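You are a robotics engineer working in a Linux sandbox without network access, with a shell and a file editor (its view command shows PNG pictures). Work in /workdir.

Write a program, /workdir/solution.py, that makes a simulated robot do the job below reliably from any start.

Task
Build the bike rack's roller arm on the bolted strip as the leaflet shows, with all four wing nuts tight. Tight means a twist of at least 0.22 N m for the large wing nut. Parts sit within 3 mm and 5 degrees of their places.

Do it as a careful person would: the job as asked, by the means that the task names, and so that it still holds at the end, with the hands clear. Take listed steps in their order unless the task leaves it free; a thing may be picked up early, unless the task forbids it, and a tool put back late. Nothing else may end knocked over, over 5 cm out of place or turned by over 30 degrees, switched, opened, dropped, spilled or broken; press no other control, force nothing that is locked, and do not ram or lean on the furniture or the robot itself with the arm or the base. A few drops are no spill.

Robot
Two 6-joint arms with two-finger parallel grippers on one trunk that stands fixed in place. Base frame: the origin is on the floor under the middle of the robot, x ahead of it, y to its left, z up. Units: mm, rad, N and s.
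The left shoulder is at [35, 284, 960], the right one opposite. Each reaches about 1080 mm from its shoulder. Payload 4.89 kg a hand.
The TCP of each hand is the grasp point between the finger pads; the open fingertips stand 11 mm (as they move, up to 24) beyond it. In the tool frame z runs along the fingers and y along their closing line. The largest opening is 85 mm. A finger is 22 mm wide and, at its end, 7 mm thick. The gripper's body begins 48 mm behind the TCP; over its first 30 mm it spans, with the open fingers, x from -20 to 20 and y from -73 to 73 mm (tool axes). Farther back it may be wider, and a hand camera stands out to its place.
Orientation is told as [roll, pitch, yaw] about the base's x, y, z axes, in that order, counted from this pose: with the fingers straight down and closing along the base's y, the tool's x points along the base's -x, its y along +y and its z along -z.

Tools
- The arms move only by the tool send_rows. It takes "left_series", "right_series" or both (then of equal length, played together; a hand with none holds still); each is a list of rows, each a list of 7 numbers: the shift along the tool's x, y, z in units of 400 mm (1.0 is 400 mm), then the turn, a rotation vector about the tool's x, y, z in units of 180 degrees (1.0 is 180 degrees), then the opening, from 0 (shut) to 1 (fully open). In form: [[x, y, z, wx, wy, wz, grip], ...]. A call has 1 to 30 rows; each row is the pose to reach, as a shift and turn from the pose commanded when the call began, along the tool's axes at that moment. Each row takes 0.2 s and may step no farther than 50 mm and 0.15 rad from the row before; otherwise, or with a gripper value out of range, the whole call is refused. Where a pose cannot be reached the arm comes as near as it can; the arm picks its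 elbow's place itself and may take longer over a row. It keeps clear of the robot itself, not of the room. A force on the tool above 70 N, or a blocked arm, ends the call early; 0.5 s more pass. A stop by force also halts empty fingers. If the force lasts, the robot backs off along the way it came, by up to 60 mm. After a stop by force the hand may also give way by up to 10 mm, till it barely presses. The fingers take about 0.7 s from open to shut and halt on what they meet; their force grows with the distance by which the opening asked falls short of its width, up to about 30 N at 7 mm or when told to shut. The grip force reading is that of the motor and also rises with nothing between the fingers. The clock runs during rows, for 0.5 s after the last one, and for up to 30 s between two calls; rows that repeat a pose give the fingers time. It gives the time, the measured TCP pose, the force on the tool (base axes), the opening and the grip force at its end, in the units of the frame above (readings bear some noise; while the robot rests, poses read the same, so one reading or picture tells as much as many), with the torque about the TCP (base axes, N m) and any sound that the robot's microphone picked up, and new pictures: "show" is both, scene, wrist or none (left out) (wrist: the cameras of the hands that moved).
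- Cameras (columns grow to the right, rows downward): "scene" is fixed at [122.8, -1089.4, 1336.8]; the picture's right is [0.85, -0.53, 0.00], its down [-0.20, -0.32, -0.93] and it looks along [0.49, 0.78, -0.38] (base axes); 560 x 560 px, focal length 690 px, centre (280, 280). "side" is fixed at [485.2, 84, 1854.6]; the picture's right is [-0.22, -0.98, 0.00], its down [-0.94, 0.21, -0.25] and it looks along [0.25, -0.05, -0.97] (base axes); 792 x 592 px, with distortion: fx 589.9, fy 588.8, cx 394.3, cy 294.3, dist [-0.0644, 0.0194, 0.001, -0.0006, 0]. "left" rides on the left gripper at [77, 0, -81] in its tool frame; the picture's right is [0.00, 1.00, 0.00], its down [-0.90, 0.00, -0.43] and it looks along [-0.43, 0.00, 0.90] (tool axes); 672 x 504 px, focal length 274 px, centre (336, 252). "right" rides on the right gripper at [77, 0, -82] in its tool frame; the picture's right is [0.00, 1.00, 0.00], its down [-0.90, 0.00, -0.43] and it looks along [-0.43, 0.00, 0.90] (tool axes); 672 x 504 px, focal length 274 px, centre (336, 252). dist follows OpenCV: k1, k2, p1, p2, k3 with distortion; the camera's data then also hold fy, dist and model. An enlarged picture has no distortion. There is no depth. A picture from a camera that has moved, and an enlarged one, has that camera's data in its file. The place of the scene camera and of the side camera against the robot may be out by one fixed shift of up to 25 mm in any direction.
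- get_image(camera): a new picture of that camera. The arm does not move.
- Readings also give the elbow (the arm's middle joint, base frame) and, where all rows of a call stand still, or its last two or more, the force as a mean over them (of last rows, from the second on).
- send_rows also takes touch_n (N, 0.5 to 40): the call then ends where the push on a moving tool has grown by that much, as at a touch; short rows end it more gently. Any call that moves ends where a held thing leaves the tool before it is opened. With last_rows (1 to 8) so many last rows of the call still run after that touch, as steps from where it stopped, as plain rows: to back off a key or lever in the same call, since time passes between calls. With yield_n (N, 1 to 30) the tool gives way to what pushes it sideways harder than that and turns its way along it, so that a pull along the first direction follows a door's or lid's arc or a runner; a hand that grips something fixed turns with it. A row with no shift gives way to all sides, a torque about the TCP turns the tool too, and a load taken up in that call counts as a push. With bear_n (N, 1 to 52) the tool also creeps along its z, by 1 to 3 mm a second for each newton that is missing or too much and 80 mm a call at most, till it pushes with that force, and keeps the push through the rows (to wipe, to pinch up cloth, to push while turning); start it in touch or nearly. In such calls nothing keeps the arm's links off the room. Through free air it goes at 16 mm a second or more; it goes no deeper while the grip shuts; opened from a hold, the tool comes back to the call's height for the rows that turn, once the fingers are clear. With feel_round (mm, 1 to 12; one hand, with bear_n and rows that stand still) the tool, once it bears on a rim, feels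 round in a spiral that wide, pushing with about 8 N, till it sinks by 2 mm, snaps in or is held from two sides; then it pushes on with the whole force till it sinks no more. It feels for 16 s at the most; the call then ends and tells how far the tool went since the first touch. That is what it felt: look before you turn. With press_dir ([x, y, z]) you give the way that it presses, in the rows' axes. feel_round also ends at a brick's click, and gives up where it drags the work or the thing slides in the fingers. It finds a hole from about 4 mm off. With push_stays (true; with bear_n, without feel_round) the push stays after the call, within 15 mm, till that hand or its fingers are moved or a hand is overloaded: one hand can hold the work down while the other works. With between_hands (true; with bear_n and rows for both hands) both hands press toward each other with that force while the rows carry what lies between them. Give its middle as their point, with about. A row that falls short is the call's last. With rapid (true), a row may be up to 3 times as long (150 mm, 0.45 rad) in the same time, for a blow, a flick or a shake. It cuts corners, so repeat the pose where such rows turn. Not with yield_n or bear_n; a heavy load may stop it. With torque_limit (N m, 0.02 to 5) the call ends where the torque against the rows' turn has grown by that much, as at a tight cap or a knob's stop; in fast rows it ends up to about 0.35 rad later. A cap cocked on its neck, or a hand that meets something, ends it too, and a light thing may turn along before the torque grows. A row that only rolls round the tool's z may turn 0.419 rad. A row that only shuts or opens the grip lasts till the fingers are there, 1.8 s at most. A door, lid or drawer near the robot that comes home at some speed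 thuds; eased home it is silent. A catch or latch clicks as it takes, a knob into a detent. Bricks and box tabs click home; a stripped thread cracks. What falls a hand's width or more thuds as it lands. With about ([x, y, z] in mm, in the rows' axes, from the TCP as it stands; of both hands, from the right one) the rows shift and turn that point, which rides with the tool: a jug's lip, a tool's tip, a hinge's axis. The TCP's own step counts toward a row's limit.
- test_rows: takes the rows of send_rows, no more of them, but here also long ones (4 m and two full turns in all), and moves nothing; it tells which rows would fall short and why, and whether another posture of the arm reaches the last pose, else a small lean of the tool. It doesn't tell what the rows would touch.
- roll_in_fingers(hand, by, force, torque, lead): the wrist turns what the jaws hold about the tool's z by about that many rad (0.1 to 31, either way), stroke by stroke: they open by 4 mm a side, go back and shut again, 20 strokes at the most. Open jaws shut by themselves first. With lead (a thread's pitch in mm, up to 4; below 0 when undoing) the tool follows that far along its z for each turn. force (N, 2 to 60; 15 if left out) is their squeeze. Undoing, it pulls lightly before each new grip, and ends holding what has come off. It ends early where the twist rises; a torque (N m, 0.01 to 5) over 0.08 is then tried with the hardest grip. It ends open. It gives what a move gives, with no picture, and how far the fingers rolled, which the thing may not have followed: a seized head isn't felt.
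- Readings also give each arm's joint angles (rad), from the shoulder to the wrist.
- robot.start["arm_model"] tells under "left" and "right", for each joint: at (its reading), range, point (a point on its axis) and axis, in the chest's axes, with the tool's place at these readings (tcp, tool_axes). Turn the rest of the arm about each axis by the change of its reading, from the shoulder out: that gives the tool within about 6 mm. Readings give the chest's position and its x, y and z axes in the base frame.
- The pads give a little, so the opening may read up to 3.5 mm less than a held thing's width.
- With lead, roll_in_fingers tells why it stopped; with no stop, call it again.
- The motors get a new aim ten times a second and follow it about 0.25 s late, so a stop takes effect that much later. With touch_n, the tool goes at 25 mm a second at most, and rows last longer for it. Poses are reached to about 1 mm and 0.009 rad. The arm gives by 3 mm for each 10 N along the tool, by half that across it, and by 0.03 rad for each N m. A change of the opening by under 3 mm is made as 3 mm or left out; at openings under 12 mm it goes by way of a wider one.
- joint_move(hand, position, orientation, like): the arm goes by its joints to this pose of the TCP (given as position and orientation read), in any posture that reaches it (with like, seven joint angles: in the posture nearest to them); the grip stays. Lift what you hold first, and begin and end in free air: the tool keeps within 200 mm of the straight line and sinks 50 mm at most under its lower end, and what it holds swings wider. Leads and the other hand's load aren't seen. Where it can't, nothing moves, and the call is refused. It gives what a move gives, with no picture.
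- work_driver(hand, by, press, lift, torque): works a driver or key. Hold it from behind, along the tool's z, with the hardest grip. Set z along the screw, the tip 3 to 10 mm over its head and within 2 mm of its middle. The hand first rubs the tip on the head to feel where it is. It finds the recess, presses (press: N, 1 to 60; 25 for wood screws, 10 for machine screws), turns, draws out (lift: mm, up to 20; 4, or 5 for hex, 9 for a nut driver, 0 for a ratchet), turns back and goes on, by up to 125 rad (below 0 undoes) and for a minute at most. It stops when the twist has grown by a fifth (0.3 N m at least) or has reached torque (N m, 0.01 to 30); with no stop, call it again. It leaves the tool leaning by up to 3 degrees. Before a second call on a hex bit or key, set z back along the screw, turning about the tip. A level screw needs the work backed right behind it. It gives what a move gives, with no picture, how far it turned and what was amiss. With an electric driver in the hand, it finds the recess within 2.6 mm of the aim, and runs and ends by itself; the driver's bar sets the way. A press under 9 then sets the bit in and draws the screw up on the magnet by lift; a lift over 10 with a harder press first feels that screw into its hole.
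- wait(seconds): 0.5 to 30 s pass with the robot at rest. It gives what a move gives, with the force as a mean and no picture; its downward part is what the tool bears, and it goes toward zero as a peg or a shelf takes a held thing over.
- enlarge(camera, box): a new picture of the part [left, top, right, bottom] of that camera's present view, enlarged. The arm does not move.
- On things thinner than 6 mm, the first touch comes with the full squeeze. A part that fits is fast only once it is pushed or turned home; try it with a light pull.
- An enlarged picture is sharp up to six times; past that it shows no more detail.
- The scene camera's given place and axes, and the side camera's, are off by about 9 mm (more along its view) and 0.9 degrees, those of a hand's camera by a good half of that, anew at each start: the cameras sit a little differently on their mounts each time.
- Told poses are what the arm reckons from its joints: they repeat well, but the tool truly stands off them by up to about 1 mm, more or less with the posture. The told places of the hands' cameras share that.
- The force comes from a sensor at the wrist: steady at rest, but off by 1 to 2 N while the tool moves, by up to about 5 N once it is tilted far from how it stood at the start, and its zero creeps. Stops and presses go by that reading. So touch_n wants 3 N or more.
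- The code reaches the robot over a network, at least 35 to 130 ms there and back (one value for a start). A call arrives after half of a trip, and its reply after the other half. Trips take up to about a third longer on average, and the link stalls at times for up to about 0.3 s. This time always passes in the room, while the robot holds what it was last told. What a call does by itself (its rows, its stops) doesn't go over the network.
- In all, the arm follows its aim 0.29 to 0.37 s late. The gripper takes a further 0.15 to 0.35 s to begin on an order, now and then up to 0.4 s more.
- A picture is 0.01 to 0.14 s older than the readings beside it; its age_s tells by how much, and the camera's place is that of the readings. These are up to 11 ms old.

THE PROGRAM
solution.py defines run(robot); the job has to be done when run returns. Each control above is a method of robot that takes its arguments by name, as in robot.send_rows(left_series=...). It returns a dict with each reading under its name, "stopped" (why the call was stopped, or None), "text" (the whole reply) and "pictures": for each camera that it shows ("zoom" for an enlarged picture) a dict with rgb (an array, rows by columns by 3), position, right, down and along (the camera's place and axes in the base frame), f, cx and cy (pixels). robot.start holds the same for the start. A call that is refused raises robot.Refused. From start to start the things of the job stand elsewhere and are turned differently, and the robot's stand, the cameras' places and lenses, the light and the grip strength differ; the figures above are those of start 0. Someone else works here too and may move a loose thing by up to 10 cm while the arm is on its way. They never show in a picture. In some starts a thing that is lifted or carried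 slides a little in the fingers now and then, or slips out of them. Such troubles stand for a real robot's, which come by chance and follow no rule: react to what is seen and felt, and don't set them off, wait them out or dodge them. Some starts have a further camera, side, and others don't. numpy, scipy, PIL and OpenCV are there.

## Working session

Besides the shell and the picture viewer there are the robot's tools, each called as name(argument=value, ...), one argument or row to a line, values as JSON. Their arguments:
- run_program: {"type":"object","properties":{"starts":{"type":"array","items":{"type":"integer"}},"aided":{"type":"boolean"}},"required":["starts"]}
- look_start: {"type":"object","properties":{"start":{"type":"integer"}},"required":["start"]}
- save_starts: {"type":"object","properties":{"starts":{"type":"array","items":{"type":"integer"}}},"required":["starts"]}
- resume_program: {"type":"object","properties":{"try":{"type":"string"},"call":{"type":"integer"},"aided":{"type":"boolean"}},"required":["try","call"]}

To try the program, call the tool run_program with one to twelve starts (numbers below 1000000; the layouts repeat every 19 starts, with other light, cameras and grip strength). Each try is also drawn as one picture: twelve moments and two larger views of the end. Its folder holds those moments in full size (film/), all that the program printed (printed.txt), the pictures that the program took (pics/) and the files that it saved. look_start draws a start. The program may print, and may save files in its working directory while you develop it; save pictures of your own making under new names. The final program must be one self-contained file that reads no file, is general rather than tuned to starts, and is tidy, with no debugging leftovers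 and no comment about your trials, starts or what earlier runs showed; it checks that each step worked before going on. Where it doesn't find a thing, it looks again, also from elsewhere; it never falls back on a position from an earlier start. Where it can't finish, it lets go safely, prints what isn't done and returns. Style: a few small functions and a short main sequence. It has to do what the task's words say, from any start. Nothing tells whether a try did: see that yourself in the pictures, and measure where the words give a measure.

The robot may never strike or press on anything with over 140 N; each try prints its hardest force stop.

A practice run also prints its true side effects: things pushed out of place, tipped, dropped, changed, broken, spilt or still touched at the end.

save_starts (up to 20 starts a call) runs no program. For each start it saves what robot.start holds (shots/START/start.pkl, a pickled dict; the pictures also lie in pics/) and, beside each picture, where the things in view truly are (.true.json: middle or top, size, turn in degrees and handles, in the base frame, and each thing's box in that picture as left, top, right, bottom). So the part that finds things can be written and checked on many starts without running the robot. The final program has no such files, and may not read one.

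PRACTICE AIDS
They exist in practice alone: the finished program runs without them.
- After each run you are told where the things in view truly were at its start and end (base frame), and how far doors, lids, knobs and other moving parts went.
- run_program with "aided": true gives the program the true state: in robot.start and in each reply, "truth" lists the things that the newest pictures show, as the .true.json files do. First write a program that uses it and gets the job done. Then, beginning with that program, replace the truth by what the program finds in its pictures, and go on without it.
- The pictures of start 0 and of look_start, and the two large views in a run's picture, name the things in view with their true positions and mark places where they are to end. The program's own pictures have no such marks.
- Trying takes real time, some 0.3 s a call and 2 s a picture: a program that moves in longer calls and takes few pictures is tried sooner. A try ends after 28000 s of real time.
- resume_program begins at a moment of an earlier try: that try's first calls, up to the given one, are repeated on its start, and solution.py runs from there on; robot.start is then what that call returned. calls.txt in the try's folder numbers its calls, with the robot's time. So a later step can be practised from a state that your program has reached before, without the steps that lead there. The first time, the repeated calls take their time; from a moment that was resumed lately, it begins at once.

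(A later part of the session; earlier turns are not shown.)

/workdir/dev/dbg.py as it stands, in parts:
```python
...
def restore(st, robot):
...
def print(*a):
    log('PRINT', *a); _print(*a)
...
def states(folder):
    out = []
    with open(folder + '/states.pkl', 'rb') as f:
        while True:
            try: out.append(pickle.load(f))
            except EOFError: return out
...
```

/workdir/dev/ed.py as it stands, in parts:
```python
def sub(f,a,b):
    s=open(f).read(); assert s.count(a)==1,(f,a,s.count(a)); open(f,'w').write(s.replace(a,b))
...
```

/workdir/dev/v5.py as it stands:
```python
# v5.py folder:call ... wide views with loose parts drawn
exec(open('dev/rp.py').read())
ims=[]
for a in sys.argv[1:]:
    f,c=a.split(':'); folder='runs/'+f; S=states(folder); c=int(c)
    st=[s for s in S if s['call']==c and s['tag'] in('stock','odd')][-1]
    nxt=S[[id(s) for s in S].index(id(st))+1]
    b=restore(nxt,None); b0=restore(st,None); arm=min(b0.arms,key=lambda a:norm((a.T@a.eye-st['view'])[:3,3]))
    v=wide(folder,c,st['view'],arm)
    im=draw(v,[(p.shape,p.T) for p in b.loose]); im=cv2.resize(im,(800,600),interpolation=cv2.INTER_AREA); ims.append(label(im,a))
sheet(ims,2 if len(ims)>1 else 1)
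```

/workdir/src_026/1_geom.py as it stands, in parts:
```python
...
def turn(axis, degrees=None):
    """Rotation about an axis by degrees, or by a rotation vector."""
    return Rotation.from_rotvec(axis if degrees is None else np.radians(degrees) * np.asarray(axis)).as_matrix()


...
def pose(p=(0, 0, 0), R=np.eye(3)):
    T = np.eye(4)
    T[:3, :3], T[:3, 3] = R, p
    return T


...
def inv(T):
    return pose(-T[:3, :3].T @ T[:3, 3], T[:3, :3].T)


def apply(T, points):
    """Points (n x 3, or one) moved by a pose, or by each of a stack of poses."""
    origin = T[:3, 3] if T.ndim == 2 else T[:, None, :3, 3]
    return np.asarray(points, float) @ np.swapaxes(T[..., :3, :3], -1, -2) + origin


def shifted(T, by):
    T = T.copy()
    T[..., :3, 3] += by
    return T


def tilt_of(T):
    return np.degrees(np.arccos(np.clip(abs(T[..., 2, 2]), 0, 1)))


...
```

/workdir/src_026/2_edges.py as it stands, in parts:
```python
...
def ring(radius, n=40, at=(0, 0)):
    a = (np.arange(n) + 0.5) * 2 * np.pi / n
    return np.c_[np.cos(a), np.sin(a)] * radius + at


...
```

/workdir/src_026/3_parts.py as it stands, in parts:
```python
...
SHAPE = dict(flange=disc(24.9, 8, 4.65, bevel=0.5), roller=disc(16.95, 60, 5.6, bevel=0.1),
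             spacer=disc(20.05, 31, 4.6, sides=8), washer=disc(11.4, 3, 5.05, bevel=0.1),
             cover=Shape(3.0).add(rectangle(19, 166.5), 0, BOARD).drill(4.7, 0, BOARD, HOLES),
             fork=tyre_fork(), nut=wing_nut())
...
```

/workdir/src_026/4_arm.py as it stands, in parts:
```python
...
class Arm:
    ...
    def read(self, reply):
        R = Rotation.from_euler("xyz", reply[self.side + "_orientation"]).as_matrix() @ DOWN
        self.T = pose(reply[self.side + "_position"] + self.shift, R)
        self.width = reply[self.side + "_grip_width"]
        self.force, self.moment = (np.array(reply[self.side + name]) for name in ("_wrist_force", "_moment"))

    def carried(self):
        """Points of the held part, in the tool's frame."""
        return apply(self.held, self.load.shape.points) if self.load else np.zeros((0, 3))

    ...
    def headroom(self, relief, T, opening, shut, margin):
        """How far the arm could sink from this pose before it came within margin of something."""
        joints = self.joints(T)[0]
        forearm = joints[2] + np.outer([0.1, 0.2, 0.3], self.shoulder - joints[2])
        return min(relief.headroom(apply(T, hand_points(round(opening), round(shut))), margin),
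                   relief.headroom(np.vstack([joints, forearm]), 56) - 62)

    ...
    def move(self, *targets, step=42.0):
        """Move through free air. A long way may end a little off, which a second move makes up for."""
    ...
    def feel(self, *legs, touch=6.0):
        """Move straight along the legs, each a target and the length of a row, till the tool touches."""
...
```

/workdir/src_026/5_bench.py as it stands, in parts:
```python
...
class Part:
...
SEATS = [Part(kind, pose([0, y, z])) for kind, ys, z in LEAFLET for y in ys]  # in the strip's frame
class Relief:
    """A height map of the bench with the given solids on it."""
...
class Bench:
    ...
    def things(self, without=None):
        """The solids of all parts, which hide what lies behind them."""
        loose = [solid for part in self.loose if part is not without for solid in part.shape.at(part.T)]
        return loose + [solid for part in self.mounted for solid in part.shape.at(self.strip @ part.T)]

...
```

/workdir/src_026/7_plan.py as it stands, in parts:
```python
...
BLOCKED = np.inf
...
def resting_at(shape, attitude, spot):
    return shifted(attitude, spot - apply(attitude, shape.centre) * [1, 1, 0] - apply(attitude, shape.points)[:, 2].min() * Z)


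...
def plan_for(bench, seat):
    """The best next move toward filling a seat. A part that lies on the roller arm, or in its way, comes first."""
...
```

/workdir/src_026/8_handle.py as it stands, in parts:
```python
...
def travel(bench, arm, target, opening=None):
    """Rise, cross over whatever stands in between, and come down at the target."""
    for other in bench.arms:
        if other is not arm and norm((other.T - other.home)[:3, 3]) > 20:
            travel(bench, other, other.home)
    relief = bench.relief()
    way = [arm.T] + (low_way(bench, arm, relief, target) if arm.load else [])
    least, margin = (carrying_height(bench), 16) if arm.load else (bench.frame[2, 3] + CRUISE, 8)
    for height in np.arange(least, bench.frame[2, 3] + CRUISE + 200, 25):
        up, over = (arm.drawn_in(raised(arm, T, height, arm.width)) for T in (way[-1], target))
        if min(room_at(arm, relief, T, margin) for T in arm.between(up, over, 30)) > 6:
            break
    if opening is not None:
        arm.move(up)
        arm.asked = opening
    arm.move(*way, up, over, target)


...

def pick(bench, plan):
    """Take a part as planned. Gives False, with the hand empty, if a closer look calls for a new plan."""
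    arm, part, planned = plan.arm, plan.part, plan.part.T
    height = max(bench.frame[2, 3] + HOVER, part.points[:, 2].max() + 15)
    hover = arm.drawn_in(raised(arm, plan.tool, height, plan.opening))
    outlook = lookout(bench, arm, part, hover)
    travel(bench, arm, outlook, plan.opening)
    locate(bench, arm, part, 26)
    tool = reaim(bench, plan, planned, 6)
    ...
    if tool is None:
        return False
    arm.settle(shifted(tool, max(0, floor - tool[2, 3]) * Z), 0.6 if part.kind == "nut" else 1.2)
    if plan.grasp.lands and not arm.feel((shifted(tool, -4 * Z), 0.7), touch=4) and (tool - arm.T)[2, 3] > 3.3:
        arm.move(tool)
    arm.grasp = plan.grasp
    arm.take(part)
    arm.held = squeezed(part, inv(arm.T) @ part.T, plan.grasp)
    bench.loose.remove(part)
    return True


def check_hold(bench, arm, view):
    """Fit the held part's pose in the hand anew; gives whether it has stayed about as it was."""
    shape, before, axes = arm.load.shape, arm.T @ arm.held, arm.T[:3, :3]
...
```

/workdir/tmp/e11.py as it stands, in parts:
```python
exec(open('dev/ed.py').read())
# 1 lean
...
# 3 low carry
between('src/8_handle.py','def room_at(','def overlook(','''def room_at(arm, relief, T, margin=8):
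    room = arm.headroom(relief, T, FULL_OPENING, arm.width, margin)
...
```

```bash
cd /workdir; grep -c "held thing left" runs/025*/log.txt | tr '\n' ' '; echo; grep -v "shut\|settle" runs/027_start5058/log.txt | awk '/seat 11 /{f=1} f' | cut -c1-200 | head -60; export OMP_NUM_THREADS=1; timeout 100 python3 dev/v5.py 027_start6028:181 027_start6028:193 $(grep "stock" runs/027_start5058/log.txt | awk '{print "027_start5058:"$1}' | uniq | tail -8 | sed -n '1p;8p')
```

```text
runs/025_start119/log.txt:0 runs/025_start120/log.txt:0 runs/025_start121/log.txt:1 runs/025_start122/log.txt:0 runs/025_start124/log.txt:0 runs/025_start125/log.txt:0 runs/025_start126/log.txt:0 runs/025_start129/log.txt:0 runs/025_start130/log.txt:0 runs/025_start131/log.txt:0 runs/025_start6009/log.txt:1 runs/025_start6018/log.txt:0 
 215  509.4 === seat 11 cover [ 0. 92.] cpu 35 19:20:15
 215  509.4 pick cover right cost 29 tilt 16 twist -104 open 52 grasp 9 
 218  518.6   locate cover 26 0.78 d[-1.1  1.3  1.3] a[0.4 1.2 0.7] at [99.8  0.7 19. ] r-0 e89
 219  522.8    feel free left [0.  0.5 0.8] F [ 0.8 -1.1 -0.8] 
 220  525.2   picked True w 38.80 of 38
 221  527.6 PRINT DROP cover [ 40.  12. 144.]
 221  527.6 PRINT Trying again: dropped.
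 227  539.8 stock 1.4s lacks ['cover'] clutter 10 wa0.90 wa0.88 wa0.84 wa0.79 nu0.60/63 nu0.71 nu0.64 nu0.67 co0.49/9
 227  539.8 odd 66.9s cover
 232  572.4 stock 0.3s lacks ['cover'] clutter 10 wa0.90 wa0.88 wa0.84 wa0.79 nu0.60/63 nu0.71 nu0.64 nu0.67 co0.56
 232  572.4 odd 61.4s cover
 238  613.8 stock 0.7s lacks [] clutter 11 wa0.90 wa0.88 wa0.84 wa0.79 nu0.64 nu0.71 nu0.64 nu0.67 co0.59
 238  613.8 pick cover left cost 257 tilt 27 twist 100 open 44 grasp 100 
 242  635.0   locate cover 26 0.37 d[0. 0. 0.] a[0. 0. 0.] at [60.5  7.  18.5] r0 e89
 242  635.0 PRINT Trying again: the cover is not where it was.
 247  642.6 stock 0.5s lacks ['cover'] clutter 10 wa0.90 wa0.88 wa0.84 wa0.79 nu0.64 nu0.72 nu0.64 nu0.67 co0.53/9
 247  642.6 odd 68.2s cover
 252  675.2 stock 0.4s lacks ['cover'] clutter 10 wa0.90 wa0.88 wa0.84 wa0.79 nu0.64 nu0.72 nu0.64 nu0.67 co0.56
 252  675.2 odd 67.3s cover
 258  716.6 stock 0.7s lacks [] clutter 11 wa0.90 wa0.88 wa0.84 wa0.79 nu0.65 nu0.72 nu0.64 nu0.67 co0.62
 258  716.6 pick cover right cost 358 tilt 43 twist -95 open 44 grasp 130 
 261  731.6   locate cover 26 0.34 d[0. 0. 0.] a[0. 0. 0.] at [60.5  7.2 18.4] r0 e89
 261  731.6 PRINT Trying again: the cover is not where it was.
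 267  746.0 stock 0.4s lacks ['cover'] clutter 10 wa0.90 wa0.88 wa0.84 wa0.79 nu0.65 nu0.72 nu0.64 nu0.67 co0.54/17
 267  746.0 odd 65.6s cover
 272  778.5 stock 0.3s lacks [] clutter 10 wa0.90 wa0.88 wa0.84 wa0.79 nu0.65 nu0.72 nu0.64 nu0.67 co0.89/30
 272  778.5 PRINT Trying again: no cover can be taken.
 277  786.6 stock 0.3s lacks [] clutter 10 wa0.90 wa0.88 wa0.84 wa0.79 nu0.65 nu0.72 nu0.64 nu0.67 co0.89/30
 277  786.6 PRINT Trying again: no cover can be taken.
 282  793.0 stock 0.4s lacks [] clutter 10 wa0.90 wa0.88 wa0.84 wa0.79 nu0.65 nu0.72 nu0.64 nu0.67 co0.89/30
 282  793.0 PRINT Trying again: no cover can be taken.
 282  793.0 PRINT FAILED no cover could be put on
 282  793.0 PRINT Not done: no cover could be put on. Still to do: cover, washer, washer, washer, washer, nut, nut, nut, nut.
 284  807.0 ENDTraceback (most recent call last):
  File "/workdir/dev/v5.py", line 7, in <module>
    nxt=S[[id(s) for s in S].index(id(st))+1]
        ~^^^^^^^^^^^^^^^^^^^^^^^^^^^^^^^^^^^^
IndexError: list index out of range
```

View /workdir/tmp/s1.png

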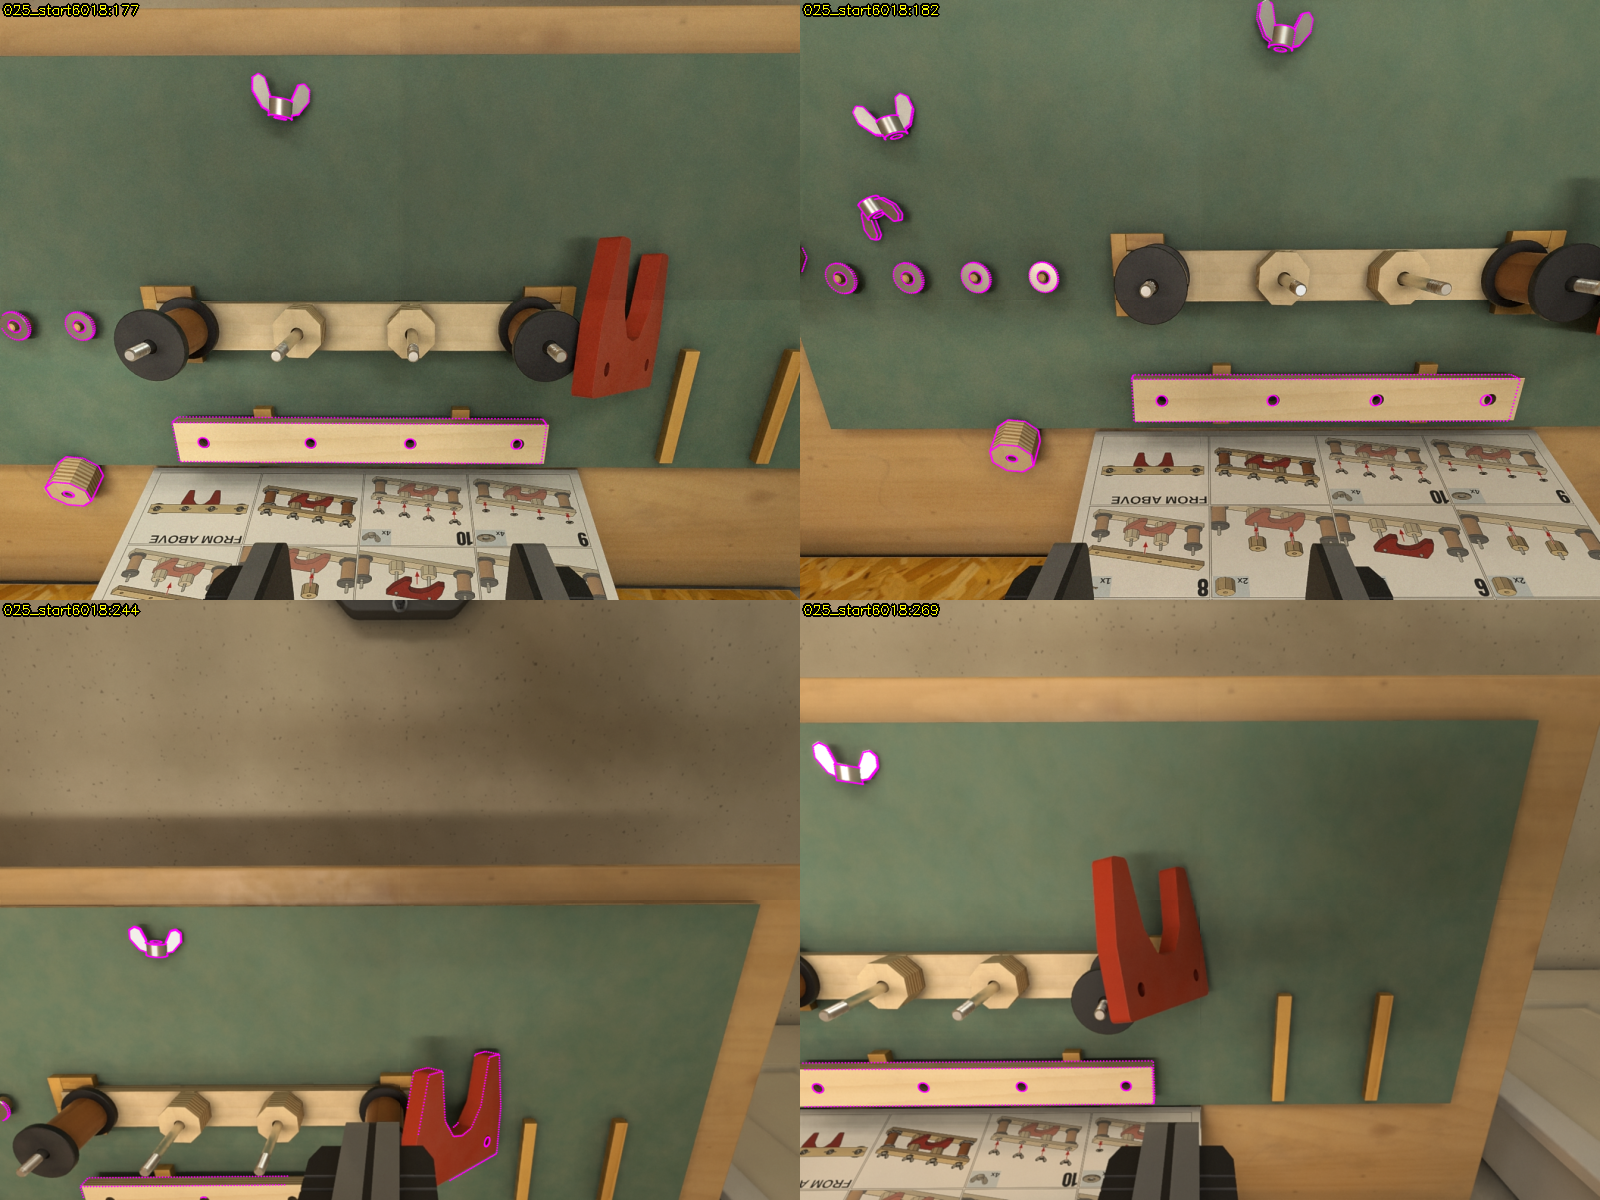

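```bash
cd /workdir; export OMP_NUM_THREADS=1; timeout 100 python3 dev/v5.py 027_start6028:181 027_start6028:193 027_start5058:227 027_start5058:277; grep -B8 "STOP.*held thing left" runs/025_start121/log.txt runs/025_start6009/log.txt | cut -c1-220; grep "cover" runs/027_start1[3-6]?/log.txt | grep " pick " | cut -c1-120
```

```text
runs/025_start121/log.txt- 469 1042.0   tighten True by 70.5 calls 12 M 0.73 zero 0.01
runs/025_start121/log.txt- 470 1043.7 === seat 18 nut [141.5 110. ] cpu 73 18:03:19
runs/025_start121/log.txt- 470 1043.7 pick nut right cost 207 tilt 14 twist -161 open 54 grasp pinch40L relay
runs/025_start121/log.txt- 473 1051.5   locate nut 26 0.71 d[ 0.1 -0.  -0. ] a[-0.5  0.1  0.3] at [ -88.6 -414.5    7.7] r19 e-0
runs/025_start121/log.txt- 474 1056.1    feel free left [-0.4  0.2  0.2] F [ 1.4 -1.9 -1. ] 
runs/025_start121/log.txt- 475 1056.1   locate nut 7 0.76 d[-0.7 -0.2 -0.8] a[ 1.1 -0.9  0.2] at [ -89.3 -414.7    6.9] r18 e1
runs/025_start121/log.txt- 476 1057.5    settle 1 [-0.2 -0.5  0.2] 0.13
runs/025_start121/log.txt- 477 1059.7    feel free left [0.3 0.4 0.7] F [ 1.1 -2.2  1.3] 
runs/025_start121/log.txt: 479 1062.6 STOP stopped in row 2 (right hand): the held thing left the tool; the commanded pose is now the measured one [ 0.2 -0.3  3.5]
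--
runs/025_start6009/log.txt- 247  524.8 stock 0.8s lacks [] clutter 10 co0.84 wa0.91 wa0.90 wa0.86 wa0.81 nu0.71 nu0.72 nu0.72 sp0.82 sp0.85 nu0.82 fo0.87
runs/025_start6009/log.txt- 247  524.8 pick fork left cost 70 tilt 1 twist -40 open 54 grasp 22 
runs/025_start6009/log.txt- 251  538.9   locate fork 26 0.74 d[ 0.6 -0.4 -0.2] a[-0.8  0.3  0. ] at [-125.4   23.7    7. ] r0 e89
runs/025_start6009/log.txt- 252  543.1    feel free left [-0.6 -0.6  0.2] F [-0.6  0.7  0.9] 
runs/025_start6009/log.txt- 253  543.1   locate fork 7 0.70 d[-0.3  0.   0.4] a[0.2 0.1 0. ] at [-125.7   23.7    7.4] r0 e90
runs/025_start6009/log.txt- 253  543.1    settle 0 [-0.3 -0.6 -0.1] 0.48
runs/025_start6009/log.txt- 254  545.6    shut 40.50 F [0.4 0.7 0.8]
runs/025_start6009/log.txt- 254  545.6   picked True w 40.50 of 40.30
runs/025_start6009/log.txt: 255  547.2 STOP stopped in row 5 (left hand): the held thing left the tool; the commanded pose is now the measured one [-0.7  0.5 -0.1]
runs/027_start133/log.txt: 190  455.6 pick cover right cost 30 tilt 16 twist -104 open 52 grasp 9 
runs/027_start138/log.txt: 215  500.1 pick cover left cost 14 tilt 4 twist -64 open 52 grasp 1 
runs/027_start143/log.txt: 206  500.4 pick cover right cost 150 tilt 42 twist -97 open 48 grasp 64 
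runs/027_start144/log.txt: 190  423.4 pick cover left cost 14 tilt 4 twist -69 open 52 grasp 1 
runs/027_start145/log.txt: 202  451.7 pick cover right cost 15 tilt 4 twist 75 open 52 grasp 0 
runs/027_start146/log.txt: 196  442.6 pick cover left cost 14 tilt 4 twist -68 open 52 grasp 1 
runs/027_start147/log.txt: 207  453.6 pick cover right cost 15 tilt 4 twist 82 open 52 grasp 0 
runs/027_start150/log.txt: 195  429.9 pick cover right cost 15 tilt 3 twist 82 open 52 grasp 0 
runs/027_start162/log.txt: 215  510.5 pick cover right cost 94 tilt 43 twist -98 open 48 grasp 20 
```

View /workdir/tmp/s1.png

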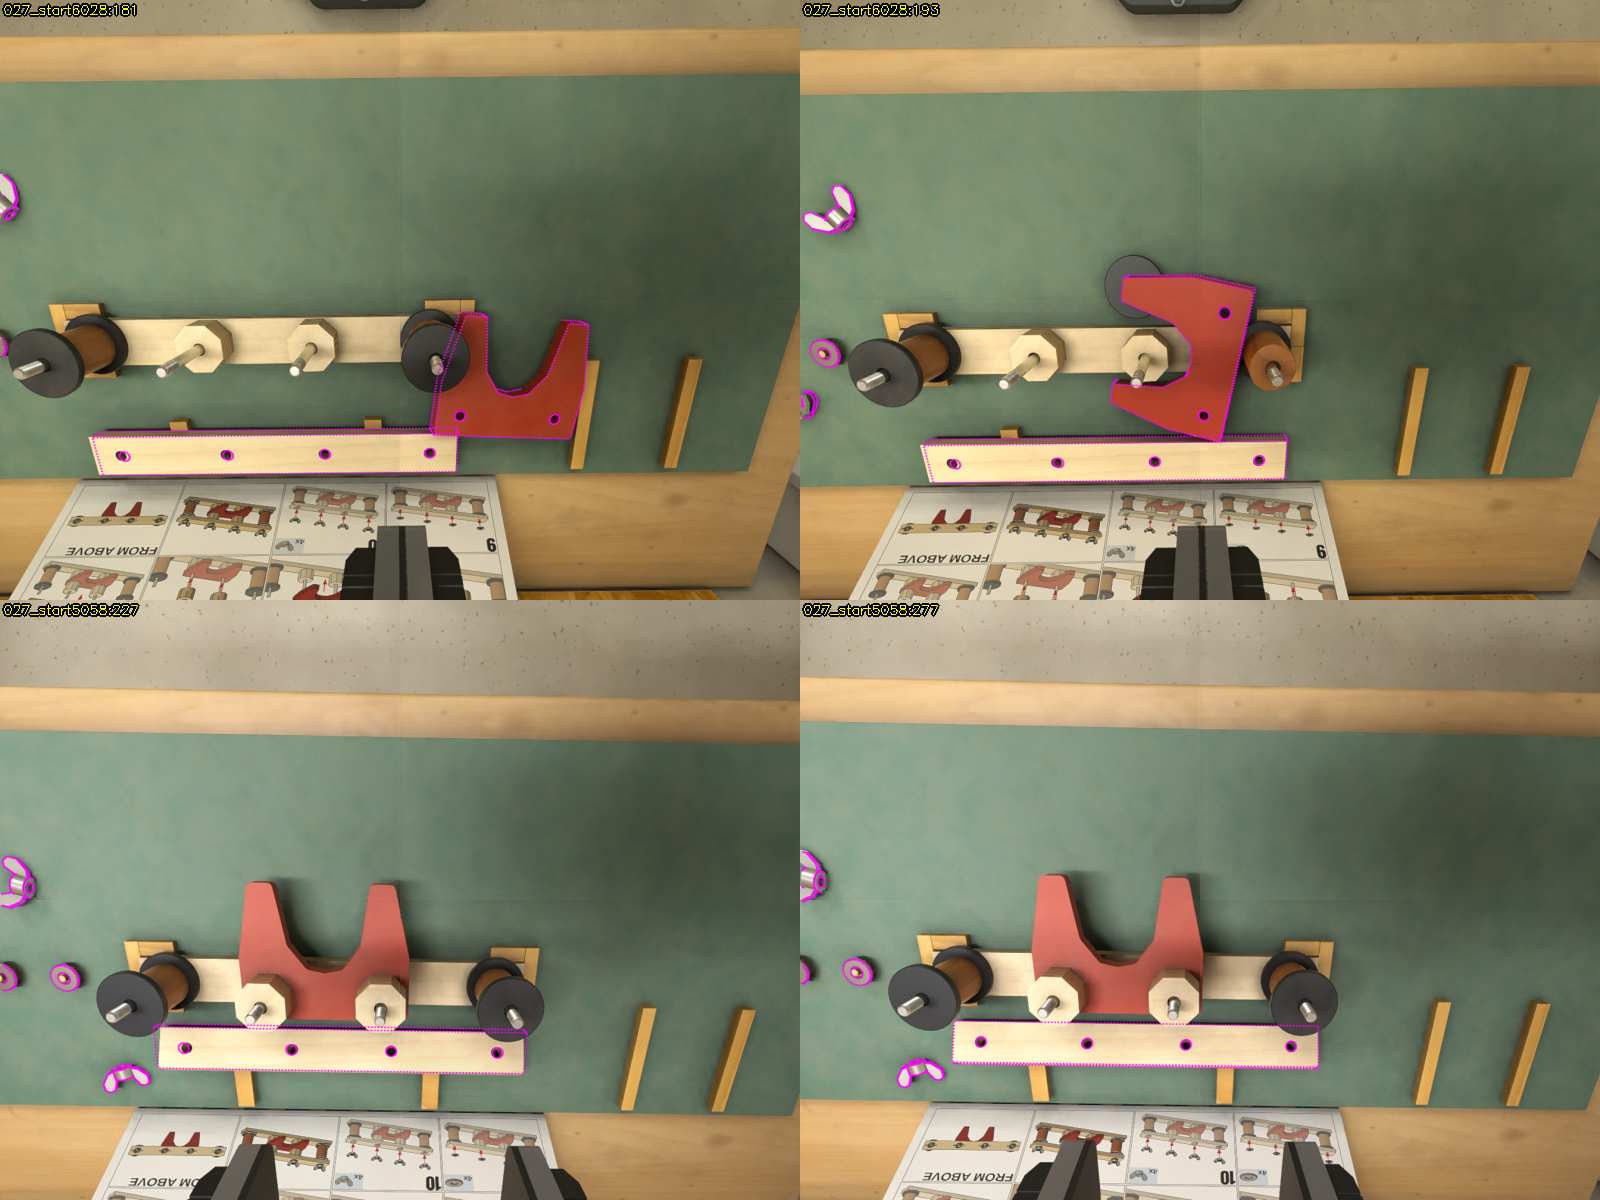

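```bash
cd /workdir; python3 - <<'E'
exec(open('dev/ed.py').read())
sub('src/8_handle.py','''    arm.move(*way, up, over, target)''','''    arm.move(*way[1:], up, over, target)''')
sub('src/8_handle.py','''def pick(bench, plan):''','''def draw_out(bench, arm):
    """Draw the held part out from under any other part, which it would take along as it rises."""
    relief = Relief(bench.frame, bench.things())
    poses = [shifted(arm.T, [*p, 15]) for far in (0, 8, 16, 26, 38) for p in ring(far, 16)]
    free = next((T for T in poses if relief.headroom(apply(T, arm.carried()), 2) > 0), poses[0])
    if free is not poses[0]:
        arm.feel((free, 3), touch=10)


def pick(bench, plan):''')
sub('src/8_handle.py','''    bench.loose.remove(part)
    return True


def check_hold''','''    bench.loose.remove(part)
    draw_out(bench, arm)
    return True


def check_hold''')
E
cat > dev/t6.py <<'E'
# plans for a cover that has fallen behind / in front of the assembly
exec(open('dev/rp.py').read())
for f in sys.argv[1:]:
  S=[s for s in states('runs/'+f) if s['tag']=='fill']; seat=SEATS[11]
  for name,x,tilt in [('flat',53,0),('t30',65,-30),('t20',72,-19),('edge',45,90),('edge',62,90),('on',86,0),('on',118,0),('t-20',130,20),('lean',38,45),('prongs',-48,0),('front',-108,0),('frontedge',-96,90),('flanges',26,0)]:
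    b=restore(S[11],None); b.loose=[p for p in b.loose if p.kind!='cover']
    T=resting_at(SHAPE['cover'],pose(R=turn(Y,tilt)),apply(b.frame,[x,5,0])); R=b.relief()
    if name in('on','prongs','t20','t-20','flanges'): T=shifted(T,-R.headroom(apply(T,SHAPE['cover'].points),-2)*Z)
    if name=='flanges': T=shifted(T,[0,0,0])
    p=Part('cover',T,0.8); b.loose.append(p); s='%s %s %s:'%(f[-3:],name,apply(inv(b.frame),p.centre).round()); t=time.time()
    for k in range(3):
        pl=plan_for(b,seat)
        if not pl.part: s+=' BLOCKED'; break
        if pl.grasp is None: s+=' SHOVE%s/c%.0f/t%.0f'%((pl.goals-pl.tool)[:2,3].round(),pl.cost,tilt_of(pl.tool)); p.T=shifted(p.T,(pl.goals-pl.tool)[:3,3]*0.93); continue
        s+=' %s%.0f/t%.0f/w%.0f/o%.0f/y%.0f'%(pl.arm.side[0],pl.cost,tilt_of(pl.tool),pl.grasp.width,pl.opening-pl.grasp.width,pl.grasp.contact[1])+('R' if pl.goals is not None else ''); break
    print(s,'%.0fs'%(time.time()-t),flush=True)
E
export OMP_NUM_THREADS=1; (timeout 500 python3 dev/t6.py 027_start133 > tmp/a.txt &); timeout 500 python3 dev/t6.py 027_start146; sleep 5; cat tmp/a.txt
```

```text
146 flat [53.  5.  8.]: BLOCKED 5s
146 t30 [65.  5. 16.]: BLOCKED 5s
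146 t20 [72.  5. 13.]: BLOCKED 5s
146 edge [45.  5. 19.]: r484/t0/w15/o6/y0R 4s
146 edge [62.  5. 19.]: r414/t0/w15/o14/y0R 4s
146 on [86.  5. 20.]: l7/t0/w38/o14/y0 0s
146 on [118.   5.  20.]: l165/t10/w38/o6/y0 6s
146 t-20 [130.   5.  19.]: BLOCKED 2s
146 lean [38.  5. 19.]: BLOCKED 3s
146 prongs [-48.   5.  68.]: l35/t13/w38/o14/y0 1s
146 front [-108.    5.    8.]: l81/t0/w38/o10/y0 2s
146 frontedge [-96.   5.  19.]: r412/t0/w15/o14/y0R 5s
146 flanges [26.  5. 99.]: l7/t0/w38/o14/y0 0s
133 flat [53.  5.  8.]: BLOCKED 3s
133 t30 [65.  5. 16.]: BLOCKED 5s
133 t20 [72.  5. 13.]: BLOCKED 4s
133 edge [45.  5. 19.]: r486/t0/w15/o6/y0R 2s
133 edge [62.  5. 19.]: r493/t3/w15/o6/y0R 2s
133 on [86.  5. 19.]: r38/t9/w38/o10/y0 1s
133 on [118.   5.  19.]: r171/t13/w38/o6/y0 3s
133 t-20 [130.   5.  18.]: BLOCKED 1s
133 lean [38.  5. 19.]: BLOCKED 2s
133 prongs [-48.   5.  69.]: l37/t13/w38/o14/y0 1s
133 front [-108.    5.    8.]: l82/t0/w38/o10/y0 2s
133 frontedge [-96.   5.  19.]: r414/t0/w15/o14/y0R 2s
133 flanges [ 26.   5. 100.]: r7/t0/w38/o14/y0 0s
```

```bash
cd /workdir && wc -l src/*.py && cat dev/mk.sh
```

```text
   77 src/1_geom.py
  241 src/2_edges.py
   93 src/3_parts.py
  259 src/4_arm.py
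  109 src/5_bench.py
  230 src/6_find.py
  331 src/7_plan.py
  381 src/8_handle.py
   91 src/8_nuts.py
   82 src/9_main.py
 1894 total
#!/bin/bash
# mk.sh [extra files...] : build solution.py from src + extras
cd /workdir; cat src/[0-9]*.py "$@" > solution.py; python3 -c "import ast;ast.parse(open('solution.py').read())"
```

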